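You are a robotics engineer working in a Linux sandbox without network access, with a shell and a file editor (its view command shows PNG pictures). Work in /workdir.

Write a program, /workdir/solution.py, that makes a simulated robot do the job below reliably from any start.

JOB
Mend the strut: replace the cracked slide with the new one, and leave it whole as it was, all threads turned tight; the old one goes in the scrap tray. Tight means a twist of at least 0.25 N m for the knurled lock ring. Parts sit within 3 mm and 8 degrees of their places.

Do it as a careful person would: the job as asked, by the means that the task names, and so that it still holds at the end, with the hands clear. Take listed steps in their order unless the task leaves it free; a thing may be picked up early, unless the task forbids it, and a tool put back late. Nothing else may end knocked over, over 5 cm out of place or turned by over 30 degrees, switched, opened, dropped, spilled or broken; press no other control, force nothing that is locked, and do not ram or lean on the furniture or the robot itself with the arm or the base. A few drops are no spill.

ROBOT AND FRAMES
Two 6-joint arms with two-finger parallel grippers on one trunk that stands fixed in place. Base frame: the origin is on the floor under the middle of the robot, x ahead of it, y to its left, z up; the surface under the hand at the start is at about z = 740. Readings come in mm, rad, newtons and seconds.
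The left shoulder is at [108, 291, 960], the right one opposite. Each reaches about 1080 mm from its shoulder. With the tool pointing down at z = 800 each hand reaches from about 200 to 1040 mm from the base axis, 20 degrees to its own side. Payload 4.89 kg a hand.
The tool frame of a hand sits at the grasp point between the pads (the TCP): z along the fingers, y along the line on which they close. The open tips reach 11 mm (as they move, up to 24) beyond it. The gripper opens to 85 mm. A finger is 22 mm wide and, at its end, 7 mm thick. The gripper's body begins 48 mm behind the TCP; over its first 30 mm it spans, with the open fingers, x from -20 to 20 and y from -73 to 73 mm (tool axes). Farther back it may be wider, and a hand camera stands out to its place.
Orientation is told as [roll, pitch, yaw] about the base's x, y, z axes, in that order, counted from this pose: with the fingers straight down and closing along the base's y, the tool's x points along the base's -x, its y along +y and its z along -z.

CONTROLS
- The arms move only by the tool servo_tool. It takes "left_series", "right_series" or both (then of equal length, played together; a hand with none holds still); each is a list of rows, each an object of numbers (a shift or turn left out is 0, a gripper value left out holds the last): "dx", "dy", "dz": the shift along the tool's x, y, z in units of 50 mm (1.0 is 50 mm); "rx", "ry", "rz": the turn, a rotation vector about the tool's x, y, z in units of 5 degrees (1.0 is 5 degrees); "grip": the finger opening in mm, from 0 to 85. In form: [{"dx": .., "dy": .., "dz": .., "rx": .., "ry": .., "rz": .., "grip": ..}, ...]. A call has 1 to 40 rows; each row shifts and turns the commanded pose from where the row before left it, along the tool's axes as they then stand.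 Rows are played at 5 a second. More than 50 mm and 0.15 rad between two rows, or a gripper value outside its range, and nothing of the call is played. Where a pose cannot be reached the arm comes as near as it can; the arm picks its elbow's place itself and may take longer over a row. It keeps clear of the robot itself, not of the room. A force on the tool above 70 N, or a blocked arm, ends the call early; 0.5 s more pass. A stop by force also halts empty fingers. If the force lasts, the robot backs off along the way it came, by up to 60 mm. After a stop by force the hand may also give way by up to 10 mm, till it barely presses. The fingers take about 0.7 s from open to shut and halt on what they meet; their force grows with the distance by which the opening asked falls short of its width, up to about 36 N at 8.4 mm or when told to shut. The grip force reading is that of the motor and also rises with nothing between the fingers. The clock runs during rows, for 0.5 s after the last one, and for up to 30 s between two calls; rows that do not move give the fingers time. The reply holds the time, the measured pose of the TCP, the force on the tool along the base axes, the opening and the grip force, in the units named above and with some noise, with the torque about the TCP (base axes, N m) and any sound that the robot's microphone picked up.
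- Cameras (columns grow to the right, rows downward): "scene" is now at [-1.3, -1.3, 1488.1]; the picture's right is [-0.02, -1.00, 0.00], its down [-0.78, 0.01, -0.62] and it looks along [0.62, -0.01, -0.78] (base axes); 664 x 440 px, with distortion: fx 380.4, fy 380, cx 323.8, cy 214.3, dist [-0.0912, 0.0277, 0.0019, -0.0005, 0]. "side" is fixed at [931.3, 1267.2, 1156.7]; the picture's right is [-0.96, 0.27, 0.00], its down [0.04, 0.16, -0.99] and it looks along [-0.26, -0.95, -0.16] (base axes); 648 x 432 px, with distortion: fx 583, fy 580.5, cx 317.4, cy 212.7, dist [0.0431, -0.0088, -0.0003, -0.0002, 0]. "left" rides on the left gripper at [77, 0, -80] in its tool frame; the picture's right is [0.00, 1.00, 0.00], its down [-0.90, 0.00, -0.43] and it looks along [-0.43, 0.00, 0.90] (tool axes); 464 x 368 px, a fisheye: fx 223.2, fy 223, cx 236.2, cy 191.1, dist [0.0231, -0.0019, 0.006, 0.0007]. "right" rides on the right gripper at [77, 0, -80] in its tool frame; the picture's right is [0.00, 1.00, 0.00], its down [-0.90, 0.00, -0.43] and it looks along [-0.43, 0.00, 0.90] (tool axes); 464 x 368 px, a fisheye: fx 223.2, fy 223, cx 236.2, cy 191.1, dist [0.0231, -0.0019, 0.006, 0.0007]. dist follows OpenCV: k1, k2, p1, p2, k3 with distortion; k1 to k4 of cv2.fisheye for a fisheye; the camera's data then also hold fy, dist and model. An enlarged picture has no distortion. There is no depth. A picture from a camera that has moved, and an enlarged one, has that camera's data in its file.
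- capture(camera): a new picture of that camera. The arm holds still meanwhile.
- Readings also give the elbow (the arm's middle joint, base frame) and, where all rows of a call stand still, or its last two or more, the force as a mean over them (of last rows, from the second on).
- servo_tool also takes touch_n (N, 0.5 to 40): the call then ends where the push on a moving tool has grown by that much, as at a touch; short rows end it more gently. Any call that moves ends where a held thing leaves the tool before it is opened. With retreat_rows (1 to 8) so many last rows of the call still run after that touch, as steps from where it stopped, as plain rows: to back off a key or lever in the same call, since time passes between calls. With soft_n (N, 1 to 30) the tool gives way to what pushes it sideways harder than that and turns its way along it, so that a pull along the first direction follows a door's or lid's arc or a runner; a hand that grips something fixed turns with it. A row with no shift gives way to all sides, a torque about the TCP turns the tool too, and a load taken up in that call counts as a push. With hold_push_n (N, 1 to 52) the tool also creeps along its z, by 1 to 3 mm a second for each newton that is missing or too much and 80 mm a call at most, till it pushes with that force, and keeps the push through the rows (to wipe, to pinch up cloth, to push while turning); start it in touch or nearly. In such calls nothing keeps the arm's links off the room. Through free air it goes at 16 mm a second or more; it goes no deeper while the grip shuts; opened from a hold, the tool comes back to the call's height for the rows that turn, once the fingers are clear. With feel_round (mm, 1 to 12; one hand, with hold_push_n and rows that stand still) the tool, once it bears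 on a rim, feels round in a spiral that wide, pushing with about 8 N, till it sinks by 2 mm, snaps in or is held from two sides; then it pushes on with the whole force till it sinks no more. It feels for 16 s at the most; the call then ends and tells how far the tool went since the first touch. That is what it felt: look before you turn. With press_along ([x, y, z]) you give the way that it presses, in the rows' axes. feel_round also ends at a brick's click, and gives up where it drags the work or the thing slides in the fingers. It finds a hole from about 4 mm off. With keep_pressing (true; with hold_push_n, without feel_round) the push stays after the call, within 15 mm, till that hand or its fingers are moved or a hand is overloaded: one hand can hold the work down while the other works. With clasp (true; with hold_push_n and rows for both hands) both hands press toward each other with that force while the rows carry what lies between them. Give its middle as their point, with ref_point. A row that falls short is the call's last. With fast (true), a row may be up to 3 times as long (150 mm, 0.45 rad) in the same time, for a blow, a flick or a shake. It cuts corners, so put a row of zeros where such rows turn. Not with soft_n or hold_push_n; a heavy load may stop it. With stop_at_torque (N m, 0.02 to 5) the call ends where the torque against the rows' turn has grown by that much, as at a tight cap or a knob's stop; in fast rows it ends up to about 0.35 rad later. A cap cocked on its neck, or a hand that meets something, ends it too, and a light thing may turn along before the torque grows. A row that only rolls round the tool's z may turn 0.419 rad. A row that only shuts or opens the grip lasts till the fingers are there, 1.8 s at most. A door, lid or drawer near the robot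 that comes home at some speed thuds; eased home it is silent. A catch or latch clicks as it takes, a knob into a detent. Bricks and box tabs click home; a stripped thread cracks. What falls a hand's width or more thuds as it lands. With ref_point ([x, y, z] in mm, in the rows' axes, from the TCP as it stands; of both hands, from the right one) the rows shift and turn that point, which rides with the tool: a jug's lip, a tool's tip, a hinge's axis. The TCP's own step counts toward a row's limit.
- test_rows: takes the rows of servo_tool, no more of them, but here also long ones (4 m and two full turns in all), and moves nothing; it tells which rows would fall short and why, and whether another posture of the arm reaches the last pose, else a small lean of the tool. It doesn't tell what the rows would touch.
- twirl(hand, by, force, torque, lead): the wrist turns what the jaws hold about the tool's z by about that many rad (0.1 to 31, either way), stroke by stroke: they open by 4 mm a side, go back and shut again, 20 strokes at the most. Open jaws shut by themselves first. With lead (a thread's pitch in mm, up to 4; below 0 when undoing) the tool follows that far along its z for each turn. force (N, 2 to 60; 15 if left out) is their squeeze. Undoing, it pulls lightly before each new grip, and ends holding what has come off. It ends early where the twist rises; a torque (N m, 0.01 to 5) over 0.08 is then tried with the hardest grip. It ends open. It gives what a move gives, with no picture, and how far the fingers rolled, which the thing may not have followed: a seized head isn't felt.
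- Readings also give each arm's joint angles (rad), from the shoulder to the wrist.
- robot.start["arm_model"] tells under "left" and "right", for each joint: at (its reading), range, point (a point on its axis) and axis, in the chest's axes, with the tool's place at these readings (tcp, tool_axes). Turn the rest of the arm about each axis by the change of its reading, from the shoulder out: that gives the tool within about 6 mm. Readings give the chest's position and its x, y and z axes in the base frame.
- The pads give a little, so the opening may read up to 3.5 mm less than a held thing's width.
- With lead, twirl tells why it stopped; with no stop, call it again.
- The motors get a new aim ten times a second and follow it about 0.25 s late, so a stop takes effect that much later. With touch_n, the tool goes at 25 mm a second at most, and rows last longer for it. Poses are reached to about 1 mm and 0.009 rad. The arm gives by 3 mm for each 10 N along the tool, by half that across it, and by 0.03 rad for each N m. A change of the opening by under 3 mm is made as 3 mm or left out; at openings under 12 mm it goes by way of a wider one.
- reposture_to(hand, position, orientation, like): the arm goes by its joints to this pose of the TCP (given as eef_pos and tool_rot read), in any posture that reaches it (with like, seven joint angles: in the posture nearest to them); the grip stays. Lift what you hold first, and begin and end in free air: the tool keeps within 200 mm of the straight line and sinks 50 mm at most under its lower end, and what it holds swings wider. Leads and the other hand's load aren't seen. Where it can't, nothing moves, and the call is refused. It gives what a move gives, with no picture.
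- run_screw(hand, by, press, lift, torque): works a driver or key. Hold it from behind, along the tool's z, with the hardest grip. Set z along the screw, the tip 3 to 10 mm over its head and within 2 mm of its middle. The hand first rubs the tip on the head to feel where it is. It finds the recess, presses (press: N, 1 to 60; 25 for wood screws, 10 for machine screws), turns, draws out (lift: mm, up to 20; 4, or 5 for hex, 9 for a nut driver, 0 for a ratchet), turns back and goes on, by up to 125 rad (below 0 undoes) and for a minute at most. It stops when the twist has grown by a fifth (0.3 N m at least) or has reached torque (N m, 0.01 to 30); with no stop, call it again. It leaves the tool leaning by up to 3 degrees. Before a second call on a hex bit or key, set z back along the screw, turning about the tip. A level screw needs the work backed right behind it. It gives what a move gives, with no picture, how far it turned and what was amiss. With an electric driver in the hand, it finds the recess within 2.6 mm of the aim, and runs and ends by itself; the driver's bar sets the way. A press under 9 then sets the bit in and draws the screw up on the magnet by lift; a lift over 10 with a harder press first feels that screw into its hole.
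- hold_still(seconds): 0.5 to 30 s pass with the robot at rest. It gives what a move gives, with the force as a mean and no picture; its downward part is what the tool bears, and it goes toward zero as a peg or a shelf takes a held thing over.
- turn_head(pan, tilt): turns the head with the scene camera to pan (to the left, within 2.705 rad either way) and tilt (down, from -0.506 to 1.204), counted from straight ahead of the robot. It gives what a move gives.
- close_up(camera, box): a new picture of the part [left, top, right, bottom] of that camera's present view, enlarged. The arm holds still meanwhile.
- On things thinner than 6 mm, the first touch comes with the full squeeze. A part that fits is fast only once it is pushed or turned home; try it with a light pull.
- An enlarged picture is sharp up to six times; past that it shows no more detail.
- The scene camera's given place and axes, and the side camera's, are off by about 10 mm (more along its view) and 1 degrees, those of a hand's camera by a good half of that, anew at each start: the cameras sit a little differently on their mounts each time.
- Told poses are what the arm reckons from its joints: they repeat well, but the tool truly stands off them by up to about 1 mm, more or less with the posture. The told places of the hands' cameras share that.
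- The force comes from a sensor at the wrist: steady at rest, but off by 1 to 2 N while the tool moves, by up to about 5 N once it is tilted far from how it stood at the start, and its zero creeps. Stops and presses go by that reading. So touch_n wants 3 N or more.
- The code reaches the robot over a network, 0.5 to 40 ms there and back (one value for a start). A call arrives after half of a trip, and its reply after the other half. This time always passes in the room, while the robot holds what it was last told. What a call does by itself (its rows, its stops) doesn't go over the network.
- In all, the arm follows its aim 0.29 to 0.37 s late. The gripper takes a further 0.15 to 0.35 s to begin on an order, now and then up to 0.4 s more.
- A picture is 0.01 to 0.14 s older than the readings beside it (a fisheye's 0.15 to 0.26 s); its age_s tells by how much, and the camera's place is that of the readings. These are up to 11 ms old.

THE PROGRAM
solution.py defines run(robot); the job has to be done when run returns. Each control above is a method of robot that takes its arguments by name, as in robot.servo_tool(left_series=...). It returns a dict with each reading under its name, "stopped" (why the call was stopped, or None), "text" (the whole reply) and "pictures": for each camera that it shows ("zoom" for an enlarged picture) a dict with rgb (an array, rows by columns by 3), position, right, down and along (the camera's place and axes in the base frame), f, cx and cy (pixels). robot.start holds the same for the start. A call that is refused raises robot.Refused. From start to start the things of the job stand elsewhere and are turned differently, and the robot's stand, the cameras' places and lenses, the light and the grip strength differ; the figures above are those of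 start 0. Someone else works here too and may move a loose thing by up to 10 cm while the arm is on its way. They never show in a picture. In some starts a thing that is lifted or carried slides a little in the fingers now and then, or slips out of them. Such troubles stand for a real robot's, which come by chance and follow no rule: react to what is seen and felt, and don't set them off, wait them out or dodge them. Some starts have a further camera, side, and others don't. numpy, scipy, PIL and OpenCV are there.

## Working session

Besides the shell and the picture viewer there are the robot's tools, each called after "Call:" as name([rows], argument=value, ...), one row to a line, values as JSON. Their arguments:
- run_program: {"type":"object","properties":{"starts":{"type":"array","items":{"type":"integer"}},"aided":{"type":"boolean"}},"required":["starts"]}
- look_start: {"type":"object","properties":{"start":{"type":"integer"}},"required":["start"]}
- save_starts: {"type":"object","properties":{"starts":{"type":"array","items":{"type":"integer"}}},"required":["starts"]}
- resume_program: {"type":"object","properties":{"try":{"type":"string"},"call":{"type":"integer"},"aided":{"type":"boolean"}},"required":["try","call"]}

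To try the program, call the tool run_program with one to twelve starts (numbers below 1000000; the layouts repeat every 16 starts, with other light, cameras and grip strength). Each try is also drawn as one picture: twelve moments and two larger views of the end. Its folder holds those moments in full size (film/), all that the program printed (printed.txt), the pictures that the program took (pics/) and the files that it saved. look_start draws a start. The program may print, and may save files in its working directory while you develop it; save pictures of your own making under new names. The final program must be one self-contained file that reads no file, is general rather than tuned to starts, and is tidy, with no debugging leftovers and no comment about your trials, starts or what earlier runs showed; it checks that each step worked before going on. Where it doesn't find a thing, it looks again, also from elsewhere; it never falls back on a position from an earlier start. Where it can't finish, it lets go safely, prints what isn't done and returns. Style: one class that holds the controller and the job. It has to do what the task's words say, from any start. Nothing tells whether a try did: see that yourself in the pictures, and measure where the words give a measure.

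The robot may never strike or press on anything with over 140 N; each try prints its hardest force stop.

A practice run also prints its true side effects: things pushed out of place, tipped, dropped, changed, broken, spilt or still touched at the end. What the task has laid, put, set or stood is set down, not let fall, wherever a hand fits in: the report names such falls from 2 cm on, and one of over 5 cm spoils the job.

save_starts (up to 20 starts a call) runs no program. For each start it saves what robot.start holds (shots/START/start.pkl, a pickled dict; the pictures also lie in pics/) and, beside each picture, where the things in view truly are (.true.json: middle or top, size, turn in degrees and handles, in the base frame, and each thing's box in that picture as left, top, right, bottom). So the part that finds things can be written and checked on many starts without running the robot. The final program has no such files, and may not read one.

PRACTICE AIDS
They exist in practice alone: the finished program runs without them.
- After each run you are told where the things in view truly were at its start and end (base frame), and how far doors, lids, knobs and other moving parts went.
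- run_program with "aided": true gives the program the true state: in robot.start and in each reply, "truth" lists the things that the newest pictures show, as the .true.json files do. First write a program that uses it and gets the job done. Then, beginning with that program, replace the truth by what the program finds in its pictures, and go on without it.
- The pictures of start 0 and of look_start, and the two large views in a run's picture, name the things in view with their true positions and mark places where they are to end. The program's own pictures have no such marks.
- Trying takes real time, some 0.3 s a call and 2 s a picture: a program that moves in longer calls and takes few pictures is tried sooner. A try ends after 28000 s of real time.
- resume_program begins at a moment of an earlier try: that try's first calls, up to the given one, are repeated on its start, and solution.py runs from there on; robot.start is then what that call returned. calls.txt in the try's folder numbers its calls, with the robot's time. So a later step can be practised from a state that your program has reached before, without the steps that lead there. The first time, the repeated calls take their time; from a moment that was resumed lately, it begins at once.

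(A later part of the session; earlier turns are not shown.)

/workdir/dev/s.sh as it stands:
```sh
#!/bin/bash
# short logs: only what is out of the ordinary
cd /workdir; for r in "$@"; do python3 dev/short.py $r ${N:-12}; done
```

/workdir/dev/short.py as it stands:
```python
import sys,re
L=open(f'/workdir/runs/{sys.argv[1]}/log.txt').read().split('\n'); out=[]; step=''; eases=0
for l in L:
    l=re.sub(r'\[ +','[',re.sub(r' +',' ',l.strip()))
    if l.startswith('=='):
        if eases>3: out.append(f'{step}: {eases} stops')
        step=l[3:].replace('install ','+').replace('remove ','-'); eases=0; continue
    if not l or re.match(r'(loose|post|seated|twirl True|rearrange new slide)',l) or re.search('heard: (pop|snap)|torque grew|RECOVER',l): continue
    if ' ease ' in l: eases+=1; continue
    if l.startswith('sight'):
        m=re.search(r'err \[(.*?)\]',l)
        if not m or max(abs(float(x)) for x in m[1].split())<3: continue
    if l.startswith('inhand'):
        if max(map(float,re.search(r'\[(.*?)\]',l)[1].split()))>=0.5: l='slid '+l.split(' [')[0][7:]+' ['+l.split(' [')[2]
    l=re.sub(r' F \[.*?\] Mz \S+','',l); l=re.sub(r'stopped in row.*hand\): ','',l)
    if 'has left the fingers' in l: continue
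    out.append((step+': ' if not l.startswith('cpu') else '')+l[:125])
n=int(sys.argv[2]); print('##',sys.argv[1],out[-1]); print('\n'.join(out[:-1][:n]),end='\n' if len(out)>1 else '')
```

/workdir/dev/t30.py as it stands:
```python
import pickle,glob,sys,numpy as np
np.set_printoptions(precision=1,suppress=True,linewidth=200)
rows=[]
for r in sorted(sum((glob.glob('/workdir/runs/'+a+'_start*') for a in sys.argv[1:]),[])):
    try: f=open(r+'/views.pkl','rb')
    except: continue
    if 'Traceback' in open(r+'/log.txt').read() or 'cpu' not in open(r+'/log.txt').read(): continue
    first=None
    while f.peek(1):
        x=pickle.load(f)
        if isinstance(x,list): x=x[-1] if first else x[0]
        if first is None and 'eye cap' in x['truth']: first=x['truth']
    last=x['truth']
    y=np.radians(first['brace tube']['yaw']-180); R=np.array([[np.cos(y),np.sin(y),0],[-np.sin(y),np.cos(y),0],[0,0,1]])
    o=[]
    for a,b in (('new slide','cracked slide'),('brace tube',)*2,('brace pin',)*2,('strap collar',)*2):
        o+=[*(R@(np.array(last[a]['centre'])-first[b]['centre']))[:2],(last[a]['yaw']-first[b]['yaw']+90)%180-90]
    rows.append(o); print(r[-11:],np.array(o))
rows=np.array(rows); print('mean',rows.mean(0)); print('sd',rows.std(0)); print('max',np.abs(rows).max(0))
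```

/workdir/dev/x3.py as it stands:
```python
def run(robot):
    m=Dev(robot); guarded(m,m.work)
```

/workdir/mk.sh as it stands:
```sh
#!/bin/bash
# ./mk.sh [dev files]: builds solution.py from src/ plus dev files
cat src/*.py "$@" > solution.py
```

View /workdir/runs/053_start58/film.png

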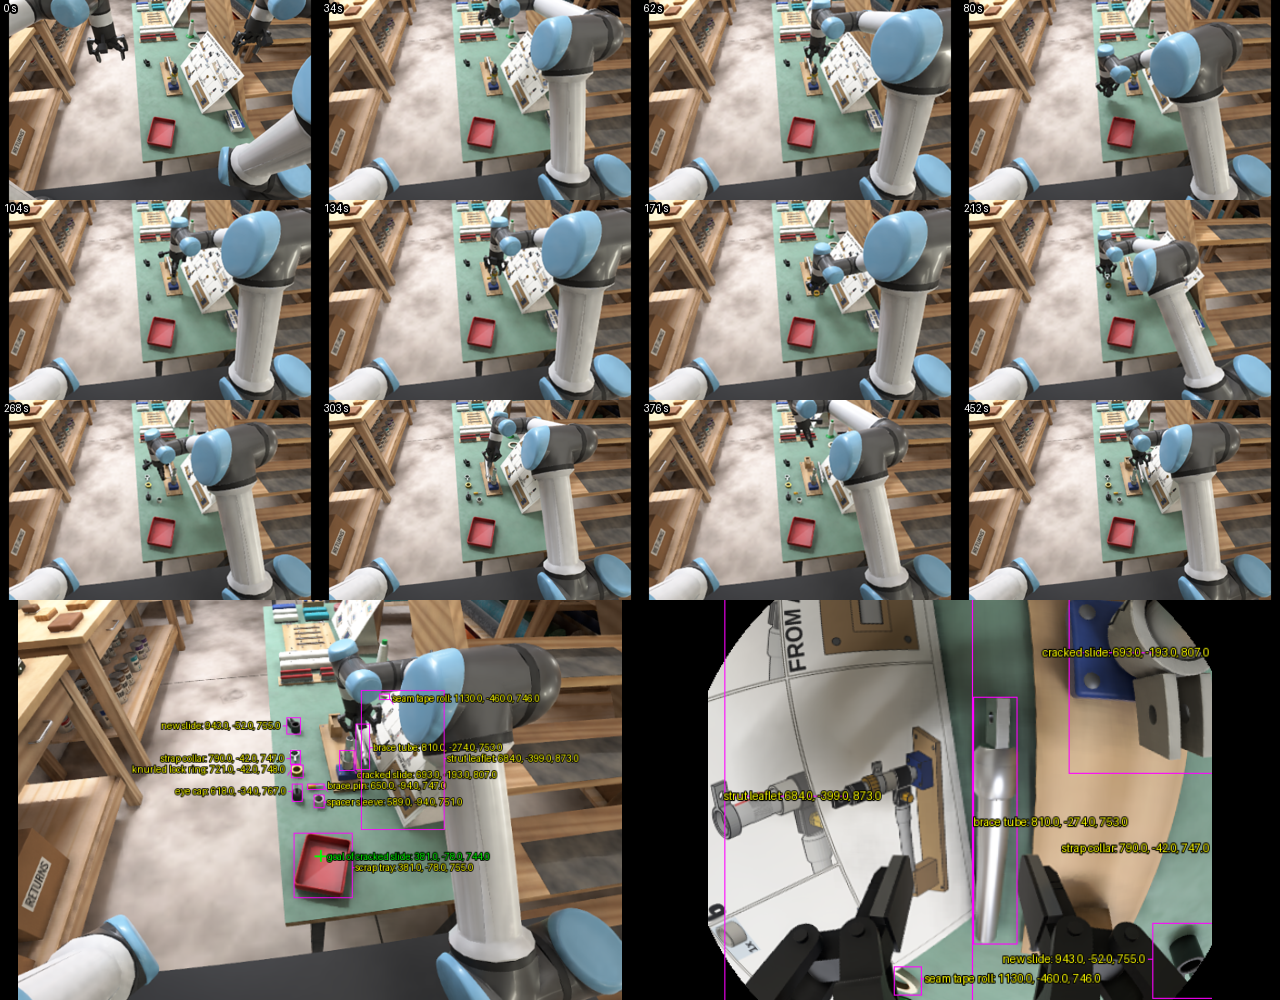

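```bash
cd /workdir && ./mk.sh dev/dev.py dev/x3.py
```

```text
(no output)
```

Call:
run_program(starts=[66,67,68,69,70,71,72,73,74,75], aided=true)

```text
start 66: the program ran to its end; ended at 867 s after 446 calls; force stops 0; side effects: none; picture: runs/054_start66/film.png
truly, at the start (base frame, mm): new slide middle [875.0, -104.0, 755.0], turned -95.0 degrees; brace tube middle [854.0, -245.0, 808.0], turned 180.0 degrees; brace pin middle [760.0, -234.0, 808.0], turned -180.0 degrees; spacer sleeve middle [730.0, -245.0, 833.0], turned 180.0 degrees; strap collar middle [720.0, -245.0, 851.0], turned 180.0 degrees; knurled lock ring middle [730.0, -245.0, 866.0], turned -180.0 degrees; eye cap middle [730.0, -245.0, 907.0], turned -180.0 degrees; cracked slide middle [744.0, -245.0, 807.0], turned 180.0 degrees; scrap tray top [428.0, -293.0, 744.0], turned -144.0 degrees; strut leaflet middle [758.0, -428.0, 873.0], turned -179.0 degrees; set screw box middle [440.0, -520.0, 762.0], turned 177.0 degrees
truly, at the end (base frame, mm): new slide middle [743.0, -246.0, 807.0], turned 178.0 degrees; brace tube middle [854.0, -246.0, 808.0], turned -180.0 degrees; brace pin middle [759.0, -235.0, 808.0], turned -179.0 degrees; spacer sleeve middle [730.0, -245.0, 833.0], turned 180.0 degrees; strap collar middle [719.0, -246.0, 851.0], turned 180.0 degrees; knurled lock ring middle [730.0, -245.0, 866.0], turned -118.0 degrees; eye cap middle [730.0, -245.0, 907.0], turned -180.0 degrees; cracked slide middle [428.0, -293.0, 759.0], turned -180.0 degrees; scrap tray top [428.0, -293.0, 744.0], turned -144.0 degrees; scrap tray middle [428.0, -293.0, 755.0], turned -144.0 degrees; set screw box middle [440.0, -520.0, 762.0], turned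 177.0 degrees; strut leaflet middle [758.0, -428.0, 873.0], turned -179.0 degrees

start 67: the program ran to its end; ended at 897 s after 484 calls; force stops 0; side effects: none; picture: runs/054_start67/film.png
truly, at the start (base frame, mm): new slide middle [1048.0, -461.0, 755.0], turned 9.0 degrees; brace tube middle [754.0, -395.0, 808.0], turned -180.0 degrees; brace pin middle [660.0, -384.0, 808.0], turned -180.0 degrees; spacer sleeve middle [630.0, -395.0, 833.0], turned -180.0 degrees; strap collar middle [620.0, -395.0, 851.0], turned -180.0 degrees; knurled lock ring middle [630.0, -395.0, 866.0], turned -180.0 degrees; eye cap middle [630.0, -395.0, 907.0], turned -180.0 degrees; cracked slide middle [644.0, -395.0, 807.0], turned -180.0 degrees; scrap tray top [416.0, -394.0, 744.0], turned 163.0 degrees; scrap tray middle [416.0, -394.0, 755.0], turned 163.0 degrees; strut leaflet middle [722.0, -627.0, 873.0], turned -176.0 degrees; set screw box middle [340.0, -670.0, 762.0], turned 177.0 degrees
truly, at the end (base frame, mm): new slide middle [643.0, -395.0, 807.0], turned 178.0 degrees; brace tube middle [754.0, -395.0, 808.0], turned -179.0 degrees; brace pin middle [659.0, -385.0, 808.0], turned -180.0 degrees; spacer sleeve middle [630.0, -394.0, 833.0], turned 180.0 degrees; strap collar middle [619.0, -394.0, 851.0], turned 180.0 degrees; knurled lock ring middle [630.0, -395.0, 866.0], turned -121.0 degrees; eye cap middle [630.0, -395.0, 907.0], turned -180.0 degrees; cracked slide middle [416.0, -391.0, 759.0], turned -180.0 degrees; scrap tray top [416.0, -394.0, 744.0], turned 163.0 degrees; scrap tray middle [416.0, -394.0, 755.0], turned 163.0 degrees; set screw box middle [340.0, -670.0, 762.0], turned 177.0 degrees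; strut leaflet middle [722.0, -627.0, 873.0], turned -176.0 degrees

start 68: the program ran to its end; ended at 835 s after 433 calls; force stops 0; side effects: none; picture: runs/054_start68/film.png
truly, at the start (base frame, mm): new slide middle [1088.0, -260.0, 755.0], turned 111.0 degrees; brace tube middle [754.0, -345.0, 808.0], turned -180.0 degrees; brace pin middle [660.0, -334.0, 808.0], turned -180.0 degrees; spacer sleeve middle [630.0, -345.0, 833.0], turned -180.0 degrees; strap collar middle [620.0, -345.0, 851.0], turned -180.0 degrees; knurled lock ring middle [630.0, -345.0, 866.0], turned -180.0 degrees; eye cap middle [630.0, -345.0, 907.0], turned -180.0 degrees; cracked slide middle [644.0, -345.0, 807.0], turned -180.0 degrees; scrap tray top [385.0, -308.0, 744.0], turned 150.0 degrees; strut leaflet middle [632.0, -560.0, 873.0], turned -177.0 degrees; set screw box middle [340.0, -620.0, 762.0], turned 177.0 degrees; scrap tray middle [385.0, -308.0, 755.0], turned 150.0 degrees
truly, at the end (base frame, mm): new slide middle [643.0, -346.0, 807.0], turned 178.0 degrees; brace tube middle [753.0, -346.0, 808.0], turned -180.0 degrees; brace pin middle [659.0, -335.0, 808.0], turned -179.0 degrees; spacer sleeve middle [631.0, -345.0, 833.0], turned -180.0 degrees; strap collar middle [620.0, -344.0, 851.0], turned -180.0 degrees; knurled lock ring middle [630.0, -345.0, 866.0], turned -153.0 degrees; eye cap middle [630.0, -345.0, 907.0], turned -180.0 degrees; cracked slide middle [383.0, -305.0, 759.0], turned -180.0 degrees; scrap tray top [385.0, -308.0, 744.0], turned 150.0 degrees; scrap tray middle [385.0, -308.0, 755.0], turned 150.0 degrees; set screw box middle [340.0, -620.0, 762.0], turned 177.0 degrees; strut leaflet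 middle [632.0, -560.0, 873.0], turned -177.0 degrees

start 69: the program ran to its end; ended at 885 s after 462 calls; force stops 0; side effects: none; picture: runs/054_start69/film.png
truly, at the start (base frame, mm): new slide middle [1047.0, 408.0, 755.0], turned -136.0 degrees; brace tube middle [848.0, 218.0, 808.0], turned -135.0 degrees; brace pin middle [774.0, 159.0, 808.0], turned -135.0 degrees; spacer sleeve middle [760.0, 131.0, 833.0], turned -135.0 degrees; strap collar middle [753.0, 124.0, 851.0], turned -135.0 degrees; knurled lock ring middle [760.0, 131.0, 866.0], turned -135.0 degrees; eye cap middle [760.0, 131.0, 907.0], turned -135.0 degrees; cracked slide middle [770.0, 140.0, 807.0], turned -135.0 degrees; scrap tray top [622.0, -11.0, 744.0], turned -112.0 degrees; scrap tray middle [622.0, -11.0, 755.0], turned -112.0 degrees; set screw box middle [750.0, -269.0, 762.0], turned -138.0 degrees
truly, at the end (base frame, mm): new slide middle [770.0, 140.0, 807.0], turned -136.0 degrees; brace tube middle [848.0, 218.0, 808.0], turned -135.0 degrees; brace pin middle [774.0, 158.0, 808.0], turned -134.0 degrees; spacer sleeve middle [760.0, 131.0, 833.0], turned -135.0 degrees; strap collar middle [753.0, 124.0, 851.0], turned -135.0 degrees; knurled lock ring middle [760.0, 131.0, 866.0], turned -48.0 degrees; eye cap middle [760.0, 131.0, 907.0], turned -134.0 degrees; cracked slide middle [620.0, -9.0, 759.0], turned -135.0 degrees; scrap tray top [622.0, -11.0, 744.0], turned -112.0 degrees; scrap tray middle [622.0, -11.0, 755.0], turned -112.0 degrees; set screw box middle [750.0, -269.0, 762.0], turned -138.0 degrees; strut leaflet middle [1002.0, 69.0, 873.0], turned -131.0 degrees

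start 70: the program ran to its end; ended at 859 s after 446 calls; force stops 0; side effects: none; picture: runs/054_start70/film.png
truly, at the start (base frame, mm): new slide middle [773.0, 666.0, 755.0], turned -138.0 degrees; brace tube middle [777.0, 431.0, 808.0], turned -135.0 degrees; brace pin middle [703.0, 372.0, 808.0], turned -135.0 degrees; spacer sleeve middle [689.0, 343.0, 833.0], turned -135.0 degrees; strap collar middle [682.0, 336.0, 851.0], turned -135.0 degrees; knurled lock ring middle [689.0, 343.0, 866.0], turned -135.0 degrees; eye cap middle [689.0, 343.0, 907.0], turned -135.0 degrees; cracked slide middle [699.0, 353.0, 807.0], turned -135.0 degrees; scrap tray top [607.0, 189.0, 744.0], turned -145.0 degrees; scrap tray middle [607.0, 189.0, 755.0], turned -145.0 degrees
truly, at the end (base frame, mm): new slide middle [699.0, 352.0, 807.0], turned -135.0 degrees; brace tube middle [776.0, 430.0, 808.0], turned -135.0 degrees; brace pin middle [703.0, 371.0, 808.0], turned -134.0 degrees; spacer sleeve middle [689.0, 344.0, 833.0], turned -135.0 degrees; strap collar middle [682.0, 336.0, 851.0], turned -135.0 degrees; knurled lock ring middle [689.0, 343.0, 866.0], turned -31.0 degrees; eye cap middle [689.0, 343.0, 907.0], turned -135.0 degrees; cracked slide middle [605.0, 188.0, 759.0], turned -135.0 degrees; scrap tray top [607.0, 189.0, 744.0], turned -145.0 degrees; scrap tray middle [607.0, 189.0, 755.0], turned -145.0 degrees; set screw box middle [679.0, -57.0, 762.0], turned -138.0 degrees; strut leaflet middle [945.0, 298.0, 873.0], turned -139.0 degrees

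start 71: the program ran to its end; ended at 833 s after 437 calls; force stops 0; side effects: none; picture: runs/054_start71/film.png
truly, at the start (base frame, mm): new slide middle [1059.0, 521.0, 755.0], turned 177.0 degrees; brace tube middle [848.0, 289.0, 808.0], turned -135.0 degrees; brace pin middle [774.0, 230.0, 808.0], turned -135.0 degrees; spacer sleeve middle [760.0, 202.0, 833.0], turned -135.0 degrees; strap collar middle [753.0, 194.0, 851.0], turned -135.0 degrees; knurled lock ring middle [760.0, 202.0, 866.0], turned -135.0 degrees; eye cap middle [760.0, 202.0, 907.0], turned -135.0 degrees; cracked slide middle [770.0, 211.0, 807.0], turned -135.0 degrees; scrap tray top [585.0, 108.0, 744.0], turned -135.0 degrees
truly, at the end (base frame, mm): new slide middle [770.0, 210.0, 807.0], turned -136.0 degrees; brace tube middle [848.0, 289.0, 808.0], turned -135.0 degrees; brace pin middle [773.0, 229.0, 808.0], turned -134.0 degrees; spacer sleeve middle [760.0, 202.0, 833.0], turned -135.0 degrees; strap collar middle [753.0, 195.0, 851.0], turned -135.0 degrees; knurled lock ring middle [760.0, 202.0, 866.0], turned -2.0 degrees; eye cap middle [760.0, 202.0, 907.0], turned -135.0 degrees; cracked slide middle [586.0, 109.0, 759.0], turned -135.0 degrees; scrap tray top [585.0, 108.0, 744.0], turned -135.0 degrees; scrap tray middle [585.0, 108.0, 755.0], turned -135.0 degrees; set screw box middle [750.0, -198.0, 762.0], turned -138.0 degrees; strut leaflet middle [979.0, 128.0, 873.0], turned -127.0 degrees

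start 72: the program ran to its end; ended at 784 s after 417 calls; force stops 0; side effects: none; picture: runs/054_start72/film.png
truly, at the start (base frame, mm): new slide middle [1052.0, -302.0, 755.0], turned 21.0 degrees; brace tube middle [854.0, -345.0, 808.0], turned -180.0 degrees; brace pin middle [760.0, -334.0, 808.0], turned -180.0 degrees; spacer sleeve middle [730.0, -345.0, 833.0], turned -180.0 degrees; strap collar middle [720.0, -345.0, 851.0], turned -180.0 degrees; knurled lock ring middle [730.0, -345.0, 866.0], turned -180.0 degrees; eye cap middle [730.0, -345.0, 907.0], turned -180.0 degrees; cracked slide middle [744.0, -345.0, 807.0], turned -180.0 degrees; scrap tray top [493.0, -437.0, 744.0], turned -140.0 degrees; set screw box middle [440.0, -620.0, 762.0], turned 177.0 degrees; scrap tray middle [493.0, -437.0, 755.0], turned -140.0 degrees
truly, at the end (base frame, mm): new slide middle [743.0, -345.0, 807.0], turned 179.0 degrees; brace tube middle [854.0, -345.0, 808.0], turned -179.0 degrees; brace pin middle [759.0, -335.0, 808.0], turned -178.0 degrees; spacer sleeve middle [731.0, -345.0, 833.0], turned -180.0 degrees; strap collar middle [720.0, -344.0, 851.0], turned 179.0 degrees; knurled lock ring middle [730.0, -345.0, 866.0], turned -112.0 degrees; eye cap middle [730.0, -345.0, 907.0], turned -179.0 degrees; cracked slide middle [492.0, -435.0, 759.0], turned 180.0 degrees; scrap tray top [493.0, -437.0, 744.0], turned -140.0 degrees; scrap tray middle [493.0, -437.0, 755.0], turned -140.0 degrees; set screw box middle [440.0, -620.0, 762.0], turned 177.0 degrees; strut leaflet middle [849.0, -595.0, 873.0], turned -179.0 degrees

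start 73: the program ran to its end; ended at 811 s after 416 calls; force stops 0; side effects: none; picture: runs/054_start73/film.png
truly, at the start (base frame, mm): new slide middle [886.0, 484.0, 755.0], turned 31.0 degrees; brace tube middle [777.0, 218.0, 808.0], turned -135.0 degrees; brace pin middle [703.0, 159.0, 808.0], turned -135.0 degrees; spacer sleeve middle [689.0, 131.0, 833.0], turned -135.0 degrees; strap collar middle [682.0, 124.0, 851.0], turned -135.0 degrees; knurled lock ring middle [689.0, 131.0, 866.0], turned -135.0 degrees; eye cap middle [689.0, 131.0, 907.0], turned -135.0 degrees; cracked slide middle [699.0, 140.0, 807.0], turned -135.0 degrees; scrap tray top [459.0, -78.0, 744.0], turned -132.0 degrees; scrap tray middle [459.0, -78.0, 755.0], turned -132.0 degrees
truly, at the end (base frame, mm): new slide middle [699.0, 139.0, 807.0], turned -137.0 degrees; brace tube middle [778.0, 218.0, 808.0], turned -135.0 degrees; brace pin middle [704.0, 158.0, 808.0], turned -134.0 degrees; spacer sleeve middle [690.0, 131.0, 833.0], turned -135.0 degrees; strap collar middle [683.0, 124.0, 851.0], turned -136.0 degrees; knurled lock ring middle [689.0, 131.0, 866.0], turned 3.0 degrees; eye cap middle [689.0, 131.0, 907.0], turned -134.0 degrees; cracked slide middle [460.0, -78.0, 759.0], turned -135.0 degrees; scrap tray top [459.0, -78.0, 744.0], turned -132.0 degrees; scrap tray middle [459.0, -78.0, 755.0], turned -132.0 degrees; set screw box middle [679.0, -269.0, 762.0], turned -138.0 degrees; strut leaflet middle [900.0, 40.0, 873.0], turned -142.0 degrees

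start 74: the program ran to its end; ended at 835 s after 437 calls; force stops 0; side effects: none; picture: runs/054_start74/film.png
truly, at the start (base frame, mm): new slide middle [943.0, -53.0, 755.0], turned -153.0 degrees; brace tube middle [804.0, -195.0, 808.0], turned 180.0 degrees; brace pin middle [710.0, -184.0, 808.0], turned -180.0 degrees; spacer sleeve middle [680.0, -195.0, 833.0], turned 180.0 degrees; strap collar middle [670.0, -195.0, 851.0], turned 180.0 degrees; knurled lock ring middle [680.0, -195.0, 866.0], turned -180.0 degrees; eye cap middle [680.0, -195.0, 907.0], turned -180.0 degrees; cracked slide middle [694.0, -195.0, 807.0], turned 180.0 degrees; scrap tray top [381.0, -78.0, 744.0], turned 161.0 degrees; strut leaflet middle [684.0, -399.0, 873.0], turned -176.0 degrees; set screw box middle [390.0, -470.0, 762.0], turned 177.0 degrees
truly, at the end (base frame, mm): new slide middle [693.0, -196.0, 807.0], turned 178.0 degrees; brace tube middle [803.0, -196.0, 808.0], turned -180.0 degrees; brace pin middle [709.0, -186.0, 808.0], turned -179.0 degrees; spacer sleeve middle [681.0, -195.0, 833.0], turned 180.0 degrees; strap collar middle [669.0, -195.0, 851.0], turned 180.0 degrees; knurled lock ring middle [680.0, -195.0, 866.0], turned -117.0 degrees; eye cap middle [680.0, -195.0, 907.0], turned 180.0 degrees; cracked slide middle [381.0, -77.0, 759.0], turned -180.0 degrees; scrap tray top [381.0, -78.0, 744.0], turned 161.0 degrees; scrap tray middle [381.0, -78.0, 755.0], turned 161.0 degrees; set screw box middle [390.0, -470.0, 762.0], turned 177.0 degrees; strut leaflet middle [684.0, -399.0, 873.0], turned -176.0 degrees

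start 75: the program ran to its end; ended at 910 s after 467 calls; force stops 0; side effects: none; picture: runs/054_start75/film.png
truly, at the start (base frame, mm): new slide middle [751.0, -274.0, 755.0], turned 117.0 degrees; brace tube middle [804.0, -195.0, 808.0], turned -180.0 degrees; brace pin middle [710.0, -184.0, 808.0], turned -180.0 degrees; spacer sleeve middle [680.0, -195.0, 833.0], turned -180.0 degrees; strap collar middle [670.0, -195.0, 851.0], turned -180.0 degrees; knurled lock ring middle [680.0, -195.0, 866.0], turned -180.0 degrees; eye cap middle [680.0, -195.0, 907.0], turned -180.0 degrees; cracked slide middle [694.0, -195.0, 807.0], turned -180.0 degrees; scrap tray top [416.0, -183.0, 744.0], turned -158.0 degrees; set screw box middle [390.0, -470.0, 762.0], turned 177.0 degrees; strut leaflet middle [789.0, -435.0, 873.0], turned 179.0 degrees; scrap tray middle [416.0, -183.0, 755.0], turned -158.0 degrees
truly, at the end (base frame, mm): new slide middle [693.0, -195.0, 807.0], turned 178.0 degrees; brace tube middle [804.0, -195.0, 808.0], turned -179.0 degrees; brace pin middle [709.0, -184.0, 808.0], turned -179.0 degrees; spacer sleeve middle [681.0, -195.0, 833.0], turned 180.0 degrees; strap collar middle [670.0, -194.0, 851.0], turned -180.0 degrees; knurled lock ring middle [680.0, -195.0, 866.0], turned -154.0 degrees; eye cap middle [680.0, -195.0, 907.0], turned -179.0 degrees; cracked slide middle [417.0, -183.0, 759.0], turned -180.0 degrees; scrap tray top [416.0, -183.0, 744.0], turned -158.0 degrees; scrap tray middle [416.0, -183.0, 755.0], turned -158.0 degrees; set screw box middle [390.0, -470.0, 762.0], turned 177.0 degrees; strut leaflet middle [789.0, -435.0, 873.0], turned 179.0 degrees
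```

```bash
cd /workdir && cp -r src /tmp/src_054 && N=14 dev/s.sh $(cd runs; ls -d 054_*) | cut -c1-220; python3 dev/t30.py 054; cat runs/054_start66/printed.txt; grep -c "twirl True" runs/054_*/log.txt; grep -c snap runs/054_*/log.txt
```

```text
## 054_start66 cpu 47 t 866.6 rss 435
: HUNT new slide [144. 127.5 1.7] [84.3 0.1 -0.5] err [0.8 -0. 1.4] -1 tilt 0
186s -collar: inhand collar [0.48 0.49] [0.2 -0. -0.2 -0. 0.1 -0.1]
621s +ring: NOT THERE ring
621s +ring: HUNT ring [-5.6 189.3 0.7] [0. 0.2 0.9] err [1.1 0.1 0.4] -70 tilt 0
786s +cap: 837.2 play fell short: p [0. 0.3 253. ] [-0.1 0. -0. ] w 0.0
## 054_start67 cpu 48 t 896.8 rss 435
: HUNT new slide [431.5 -63.9 -0.5] [-171.4 -0. -0.2] err [0.5 1.6 -0.9] -0 tilt 0
372s +new slide: inhand new slide [0.32 0.44] [-10.5 -0. 9.9 -0. -3.1 0.4]
452s +tube: slid tube [0.1 0.3 0.4 3.5 -2.2 1.3]
576s +collar: collar: the fingers have missed the collar
593s +collar: NOT THERE collar
593s +collar: HUNT collar [147.3 73.7 1.2] [-4.7 0.8 0.4] err [-0.3 1.1 1. ] 0 tilt 0
593s +collar: rearrange collar
## 054_start68 cpu 40 t 835.4 rss 360
: HUNT new slide [453.3 97.4 -0.2] [-69.7 0.5 0.2] err [-0.2 0.2 -0.4] -1 tilt 0
91s -ring: 4 stops
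455s +tube: slid tube [0.1 0.5 0.3 3.7 -1.6 1.2]
## 054_start69 cpu 48 t 885.4 rss 396
: HUNT new slide [385.2 -6.8 -1. ] [-1.3 0.4 0.1] err [1.2 0.7 -1.2] -0 tilt 0
227s -spacer: slid spacer [-2.7 -0. 7.7 -0. 1.5 0. ]
375s +new slide: 396.2 play LOST : p [285.1 63.1 102.6] [-1. -23.5 0.1] w 0.0 the held thing left the tool; the comman
375s +new slide: HUNT new slide [290.4 -11.8 16.8] [170.9 -8.8 90.5] err [1. 1.1 -0.5] -0 tilt 90
417s +new slide: slid new slide [3.6 -0. 0.8 -0. -2.3 0.2]
417s +new slide: 4 stops
505s +tube: slid tube [-0.4 0.9 2.5 4.8 0.6 0.9]
## 054_start70 cpu 41 t 858.9 rss 397
: HUNT new slide [273.6 171. -0.3] [-3.2 0. 0.3] err [0.7 2.2 -0.3] -0 tilt 0
293s -tube: slid tube [-0.9 0.7 4.3 0.5 1.4 0.3]
422s +tube: slid tube [0.8 0.7 0.5 4.6 -1.8 1.6]
591s +ring: 608.0 play LOST : p [-39.2 56.3 166.8] [-0.1 -0.1 0.3] w 1.9 heard: thud | the held thing left the tool; the comman
591s +ring: HUNT ring [10.6 109.6 0. ] [-0. -0.4 1.1] err [0.5 1.8 -0. ] -116 tilt 0
775s +cap: slid cap [-0.5 0. -3.2 0. -0.6 0. ]
775s +cap: 828.7 play fell short: p [0.1 -0.3 252.5] [-0.2 -0.2 -0.2] w 0.0
## 054_start71 cpu 42 t 832.8 rss 386
: HUNT new slide [428. 25.2 -0.9] [-48.2 0.4 -0.1] err [0.4 0.9 -0.8] -0 tilt 0
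233s -spacer: slid spacer [-2.5 -0. 2.7 -0. 1.9 0. ]
454s +tube: slid tube [-1.1 0.7 4.6 3.9 1.1 1.2]
## 054_start72 cpu 39 t 784.0 rss 359
: HUNT new slide [334.9 47.2 0.1] [-159. -0.1 -0. ] err [0.9 -0.3 -0.4] 0 tilt 0
## 054_start73 cpu 38 t 810.8 rss 386
: HUNT new slide [402.5 107.4 -0.8] [166.2 0.5 0.3] err [-0.4 -1.6 -0.9] 0 tilt 0
327s scrap old slide: slid old slide [-4.5 -0. 9.2 0. 0.1 0.2]
431s +tube: slid tube [-0.1 -0.2 4.2 1.9 1.5 0.2]
593s +ring: slid ring [0.9 0. 3.7 -0. -0.2 -0. ]
## 054_start74 cpu 42 t 834.8 rss 386
: HUNT new slide [251.1 136.7 0.4] [26.6 0.3 0.5] err [-0.2 1.1 0.1] -0 tilt 0
458s +tube: slid tube [0.1 0.3 1.2 3. -2.7 0.9]
## 054_start75 cpu 43 t 910.5 rss 386
: HUNT new slide [64.5 -67. 0.3] [-63.4 0.4 -0.4] err [-0.2 0.7 0.5] -1 tilt 0
806s +cap: 879.8 play fell short: p [-0.1 0.4 252.5] [-0.2 -0.2 -0.1] w 0.0
054_start66 [-1. -1. -2.  0. -1.  0. -1. -1.  1. -1. -1.  0.]
054_start67 [-1.  0. -2.  0.  0.  1. -1. -1.  0. -1.  1.  0.]
054_start68 [-1. -1. -2. -1. -1.  0. -1. -1.  1.  0.  1.  0.]
054_start69 [ 0.   0.  -1.   0.   0.   0.  -0.7 -0.7  1.   0.   0.   0. ]
054_start70 [-0.7 -0.7  0.  -1.4  0.   0.  -0.7 -0.7  1.   0.   0.   0. ]
054_start71 [-0.7 -0.7 -1.   0.   0.   0.  -1.4  0.   1.   0.7  0.7  0. ]
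054_start72 [-1.  0. -1.  0.  0.  1. -1. -1.  2.  0.  1. -1.]
054_start73 [-0.7 -0.7 -2.   0.7 -0.7  0.  -0.  -1.4  1.   0.7 -0.7 -1. ]
054_start74 [-1. -1. -2. -1. -1.  0. -1. -2.  1. -1.  0.  0.]
054_start75 [-1.  0. -2.  0.  0.  1. -1.  0.  1.  0.  1.  0.]
mean [-0.8 -0.5 -1.5 -0.3 -0.4  0.3 -0.9 -0.9  1.  -0.2  0.3 -0.2]
sd [0.3 0.4 0.7 0.6 0.5 0.5 0.3 0.6 0.4 0.6 0.7 0.4]
max [1.  1.  2.  1.4 1.  1.  1.4 2.  2.  1.  1.  1. ]
runs/054_start66/log.txt:1
runs/054_start67/log.txt:1
runs/054_start68/log.txt:1
runs/054_start69/log.txt:1
runs/054_start70/log.txt:1
runs/054_start71/log.txt:1
runs/054_start72/log.txt:1
runs/054_start73/log.txt:1
runs/054_start74/log.txt:1
runs/054_start75/log.txt:1
runs/054_start66/log.txt:1
runs/054_start67/log.txt:1
runs/054_start68/log.txt:1
runs/054_start69/log.txt:1
runs/054_start70/log.txt:1
runs/054_start71/log.txt:1
runs/054_start72/log.txt:1
runs/054_start73/log.txt:1
runs/054_start74/log.txt:1
runs/054_start75/log.txt:1
```

```bash
cd /workdir && ./mk.sh && awk 'length>120 {print FILENAME":"FNR": "length}' src/*.py | wc -l; awk 'length>120 {print FILENAME":"FNR": "$0}' src/*.py; python3 -m pyflakes solution.py 2>&1 | head; python3 -m pycodestyle --version; which black ruff flake8 pylint
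```

```text
42
src/b_vision.py:172:     view["colours"].update(ground=np.maximum(view["colours"]["mat"], view["colours"]["red"]), dull=1 - view["colours"]["pale"])
src/b_vision.py:216:     """The rims of the patches in a map, without thin lines. Small outlines count as filled: polished parts show little else."""
src/b_vision.py:230:     """The likeliest (score, pose) of a pattern on the bench. It lists (colour, height, places) that belong to a thing."""
src/c_models.py:9: SLIDE = [rod(16.8, 0, 30), rod(12.5, -0.1, 30.1), *[rod(3.6, y, y + 5.05, axis=1, at=(30, 0, 16)) for y in (-9.65, 4.6)],
src/c_models.py:56:     "leaflet": [("pale", 10, places(range(-200, 201, 25), [-5])), ("pale", 130, places((-202, -105, 0, 105, 202), [-66])),
src/c_models.py:60: BAR = [*[("pale", places([x], (-6, 6))) for x in range(-90, 91, 36)], *[("dull", places([x], [0])) for x in (-118, 118)],
src/c_models.py:71:     return [Grasp(turned(frame(point, yaw, pitch) @ DOWN @ frame((0, 0, -depth)), np.zeros(3), np.array(axis), turn), width)
src/c_models.py:100:                   for grasp in grasps((x, 0, 0), 22, (15.5, 19), (0, 180), (0, 15, -15), (1, 0, 0), range(-100, 101, 10))]),
src/c_models.py:111:     "cap": Part("dark", (0, 0, 24), 90, (-62, 160), [(0, 0), (0, 90), *[(pitch, 90) for pitch in (30, -30, 60, -60, 90)]],
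src/c_models.py:144:     """A standing slide's pose, turned over if need be: its slot is open at the top only, and shows in light and shade."""
src/c_models.py:172:             np.vstack([box((-8, 8), (half + 7, half + 11), [tip - 14]), box((-13, 13), (half + 7, half + 22), [tip - 38])]),
src/c_models.py:200:     return np.all(np.abs(apply(inv(pose), points) - plate.mean(0))[..., :2] < np.ptp(plate, axis=0)[:2] / 2 + margin, axis=-1)
src/c_models.py:226:              (forearm_end, bend, 6, 46), (bend - 20 * link, wrist, 6, 46), (wrist - 20 * along, tip - 140 * along, 6, 46),
src/c_models.py:263:     row = dict(zip(("dx", "dy", "dz", "rx", "ry", "rz"), np.r_[step[:3] / 50, np.degrees(step[3:]) / 5].round(6).tolist()))
src/d_motion.py:187:         """Shifts the hand with these forces in turn, yielding sideways. Returns whether it got within slack of the end."""
src/e_survey.py:65:             _, pose = sweep([view], PATTERNS["stand"], self.at(0, 0, 0), 70, self.heading() + np.arange(-24, 25, 2), cell=2)[0]
src/e_survey.py:78:                 for point, distance, turn, size, pitch in (((200, 0, 50), 220, -90, 170, 0), ((10, 0, 90), 230, -90, 200, -20),
src/e_survey.py:79:                                                            ((10, 0, 90), 230, 0, 200, -5), ((20, 0, 90), 240, 90, 200, 15))]
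src/f_parts.py:38:             seated = self.match(name, views, [frame(-rise * UP) @ pose], STILL, (0, 0, 0), None, spread * [1, 1, 0.1, 1, 1, 1], 1)
src/f_parts.py:49:         guesses = [turned(pose, apply(pose, middle), UP, yaw) for yaw in ([0] if name in ROUND and pose[2, 2] > 0.9 else yaws)]
src/f_parts.py:61:         shifts = box((-1.5, 0, 1.5), np.arange(-20, 20.5), range(-8, 21, 2) if raised else [0]) @ frame(yaw=yaw_of(pose))[:3, :3].T
src/f_parts.py:111:             views = [self.look_at(np.r_[spot[:2], BENCH], 400, self.heading() - 90 * (k % 2)) for k, spot in enumerate(spots)]
src/f_parts.py:121:                 score, pose = best(self.match_loose(name, views, frame(rise * UP) @ seat, [0], 20, 0.05) for rise in (0, 8, 16))
src/f_parts.py:127:         """Poses of the patches on the bench that no known thing accounts for and that may be the part, the likeliest first."""
src/f_parts.py:131:         strange = seen_mean(1 - np.maximum(colour_at(views, "ground", grid, known), board * colour_at(views, "wood", grid, known)))
src/f_parts.py:137:                     pose = frame(grid[round(row), round(col)] - 12 * UP, self.heading() - angle + 90 * (sides[0] > sides[1]))
src/f_parts.py:155:         """Takes a close look at up to four untried spots in the views, and yields the (score, pose) of the part at each."""
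src/f_parts.py:165:         """The best (score, pose) of the tube near the spot, from pictures far enough apart to tell how high its ends are."""
src/f_parts.py:167:         looks = (self.look_at(spot[:3, 3], 300, yaw_of(spot) + turn, 300, pitch) for turn in turns for pitch in (-25, 20))
src/f_parts.py:184:         return best([(score - 0.05, pose), self.match("tube", views, guesses, shifts, (20, 0, 0), None, [2, 2, 1, 0.1, 0.02, 0.03], 0.8)])
src/f_parts.py:267:             grasp = None if self.on_strut(other) else self.grasp_for(other, self.poses[other], *self.fitting_poses(other))
src/f_parts.py:271:         for place, yaw in sorted(options, key=lambda o: norm(o[0] - spot) + abs(o[1]) / 2.5 + 2 * max(o[0][1] - 160, 0)):
src/f_parts.py:274:             if (self.on_map(self.room, points) >= 20 and all(gap(points, body, where) > margin for body, where, margin in obstacles)
src/f_parts.py:330:         """Carries the held part to a pose, keeping it low, and measures how it sits in the hand. Returns that picture."""
src/f_parts.py:389:         """Draws the fingertips along from the first of the poses with room: pinching the part, or shut and pressing on it.
src/f_parts.py:436:         leans = [frame(yaw=outward + yaw, pitch=-lean) for lean in range(24, 55, 3) for yaw in around(5) if abs(yaw) <= 60]
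src/f_parts.py:457:         """Takes a part in any grasp and sets it down on a free spot: in these rests, or else the right way up or nearly.
src/f_parts.py:466:                 if any(self.approachable(name, placing(name, spot, inv(grasp.pose), grasp.width), grasp.width) for spot in spots):
src/g_job.py:79:         return not self.threaded and self.on_strut("ring") and (self.poses["ring"] - self.seat("ring"))[2, 3] < THREAD / 2
src/g_job.py:132:         return {name, "tray"} <= set(self.poses) and all(abs(apply(inv(self.poses["tray"]), self.middle(name))) < [60, 45, 32])
src/g_job.py:190:         score, seen = self.match("new slide", views, guesses, plane_grid((0, 0, 0), 1, 1).reshape(-1, 3), (0, 0, 0), None,
src/g_job.py:202:         outside, inside = (entry(fork, depth, side * (0.6 * depth + error), SKEW * side) @ inv(self.hold) for depth in (-4, 2.5))
python3.13: No module named pyflakes
python3.13: No module named pycodestyle
which: no black in (/usr/local/sbin:/usr/local/bin:/usr/sbin:/usr/bin:/sbin:/bin)
which: no ruff in (/usr/local/sbin:/usr/local/bin:/usr/sbin:/usr/bin:/sbin:/bin)
which: no flake8 in (/usr/local/sbin:/usr/local/bin:/usr/sbin:/usr/bin:/sbin:/bin)
which: no pylint in (/usr/local/sbin:/usr/local/bin:/usr/sbin:/usr/bin:/sbin:/bin)
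```

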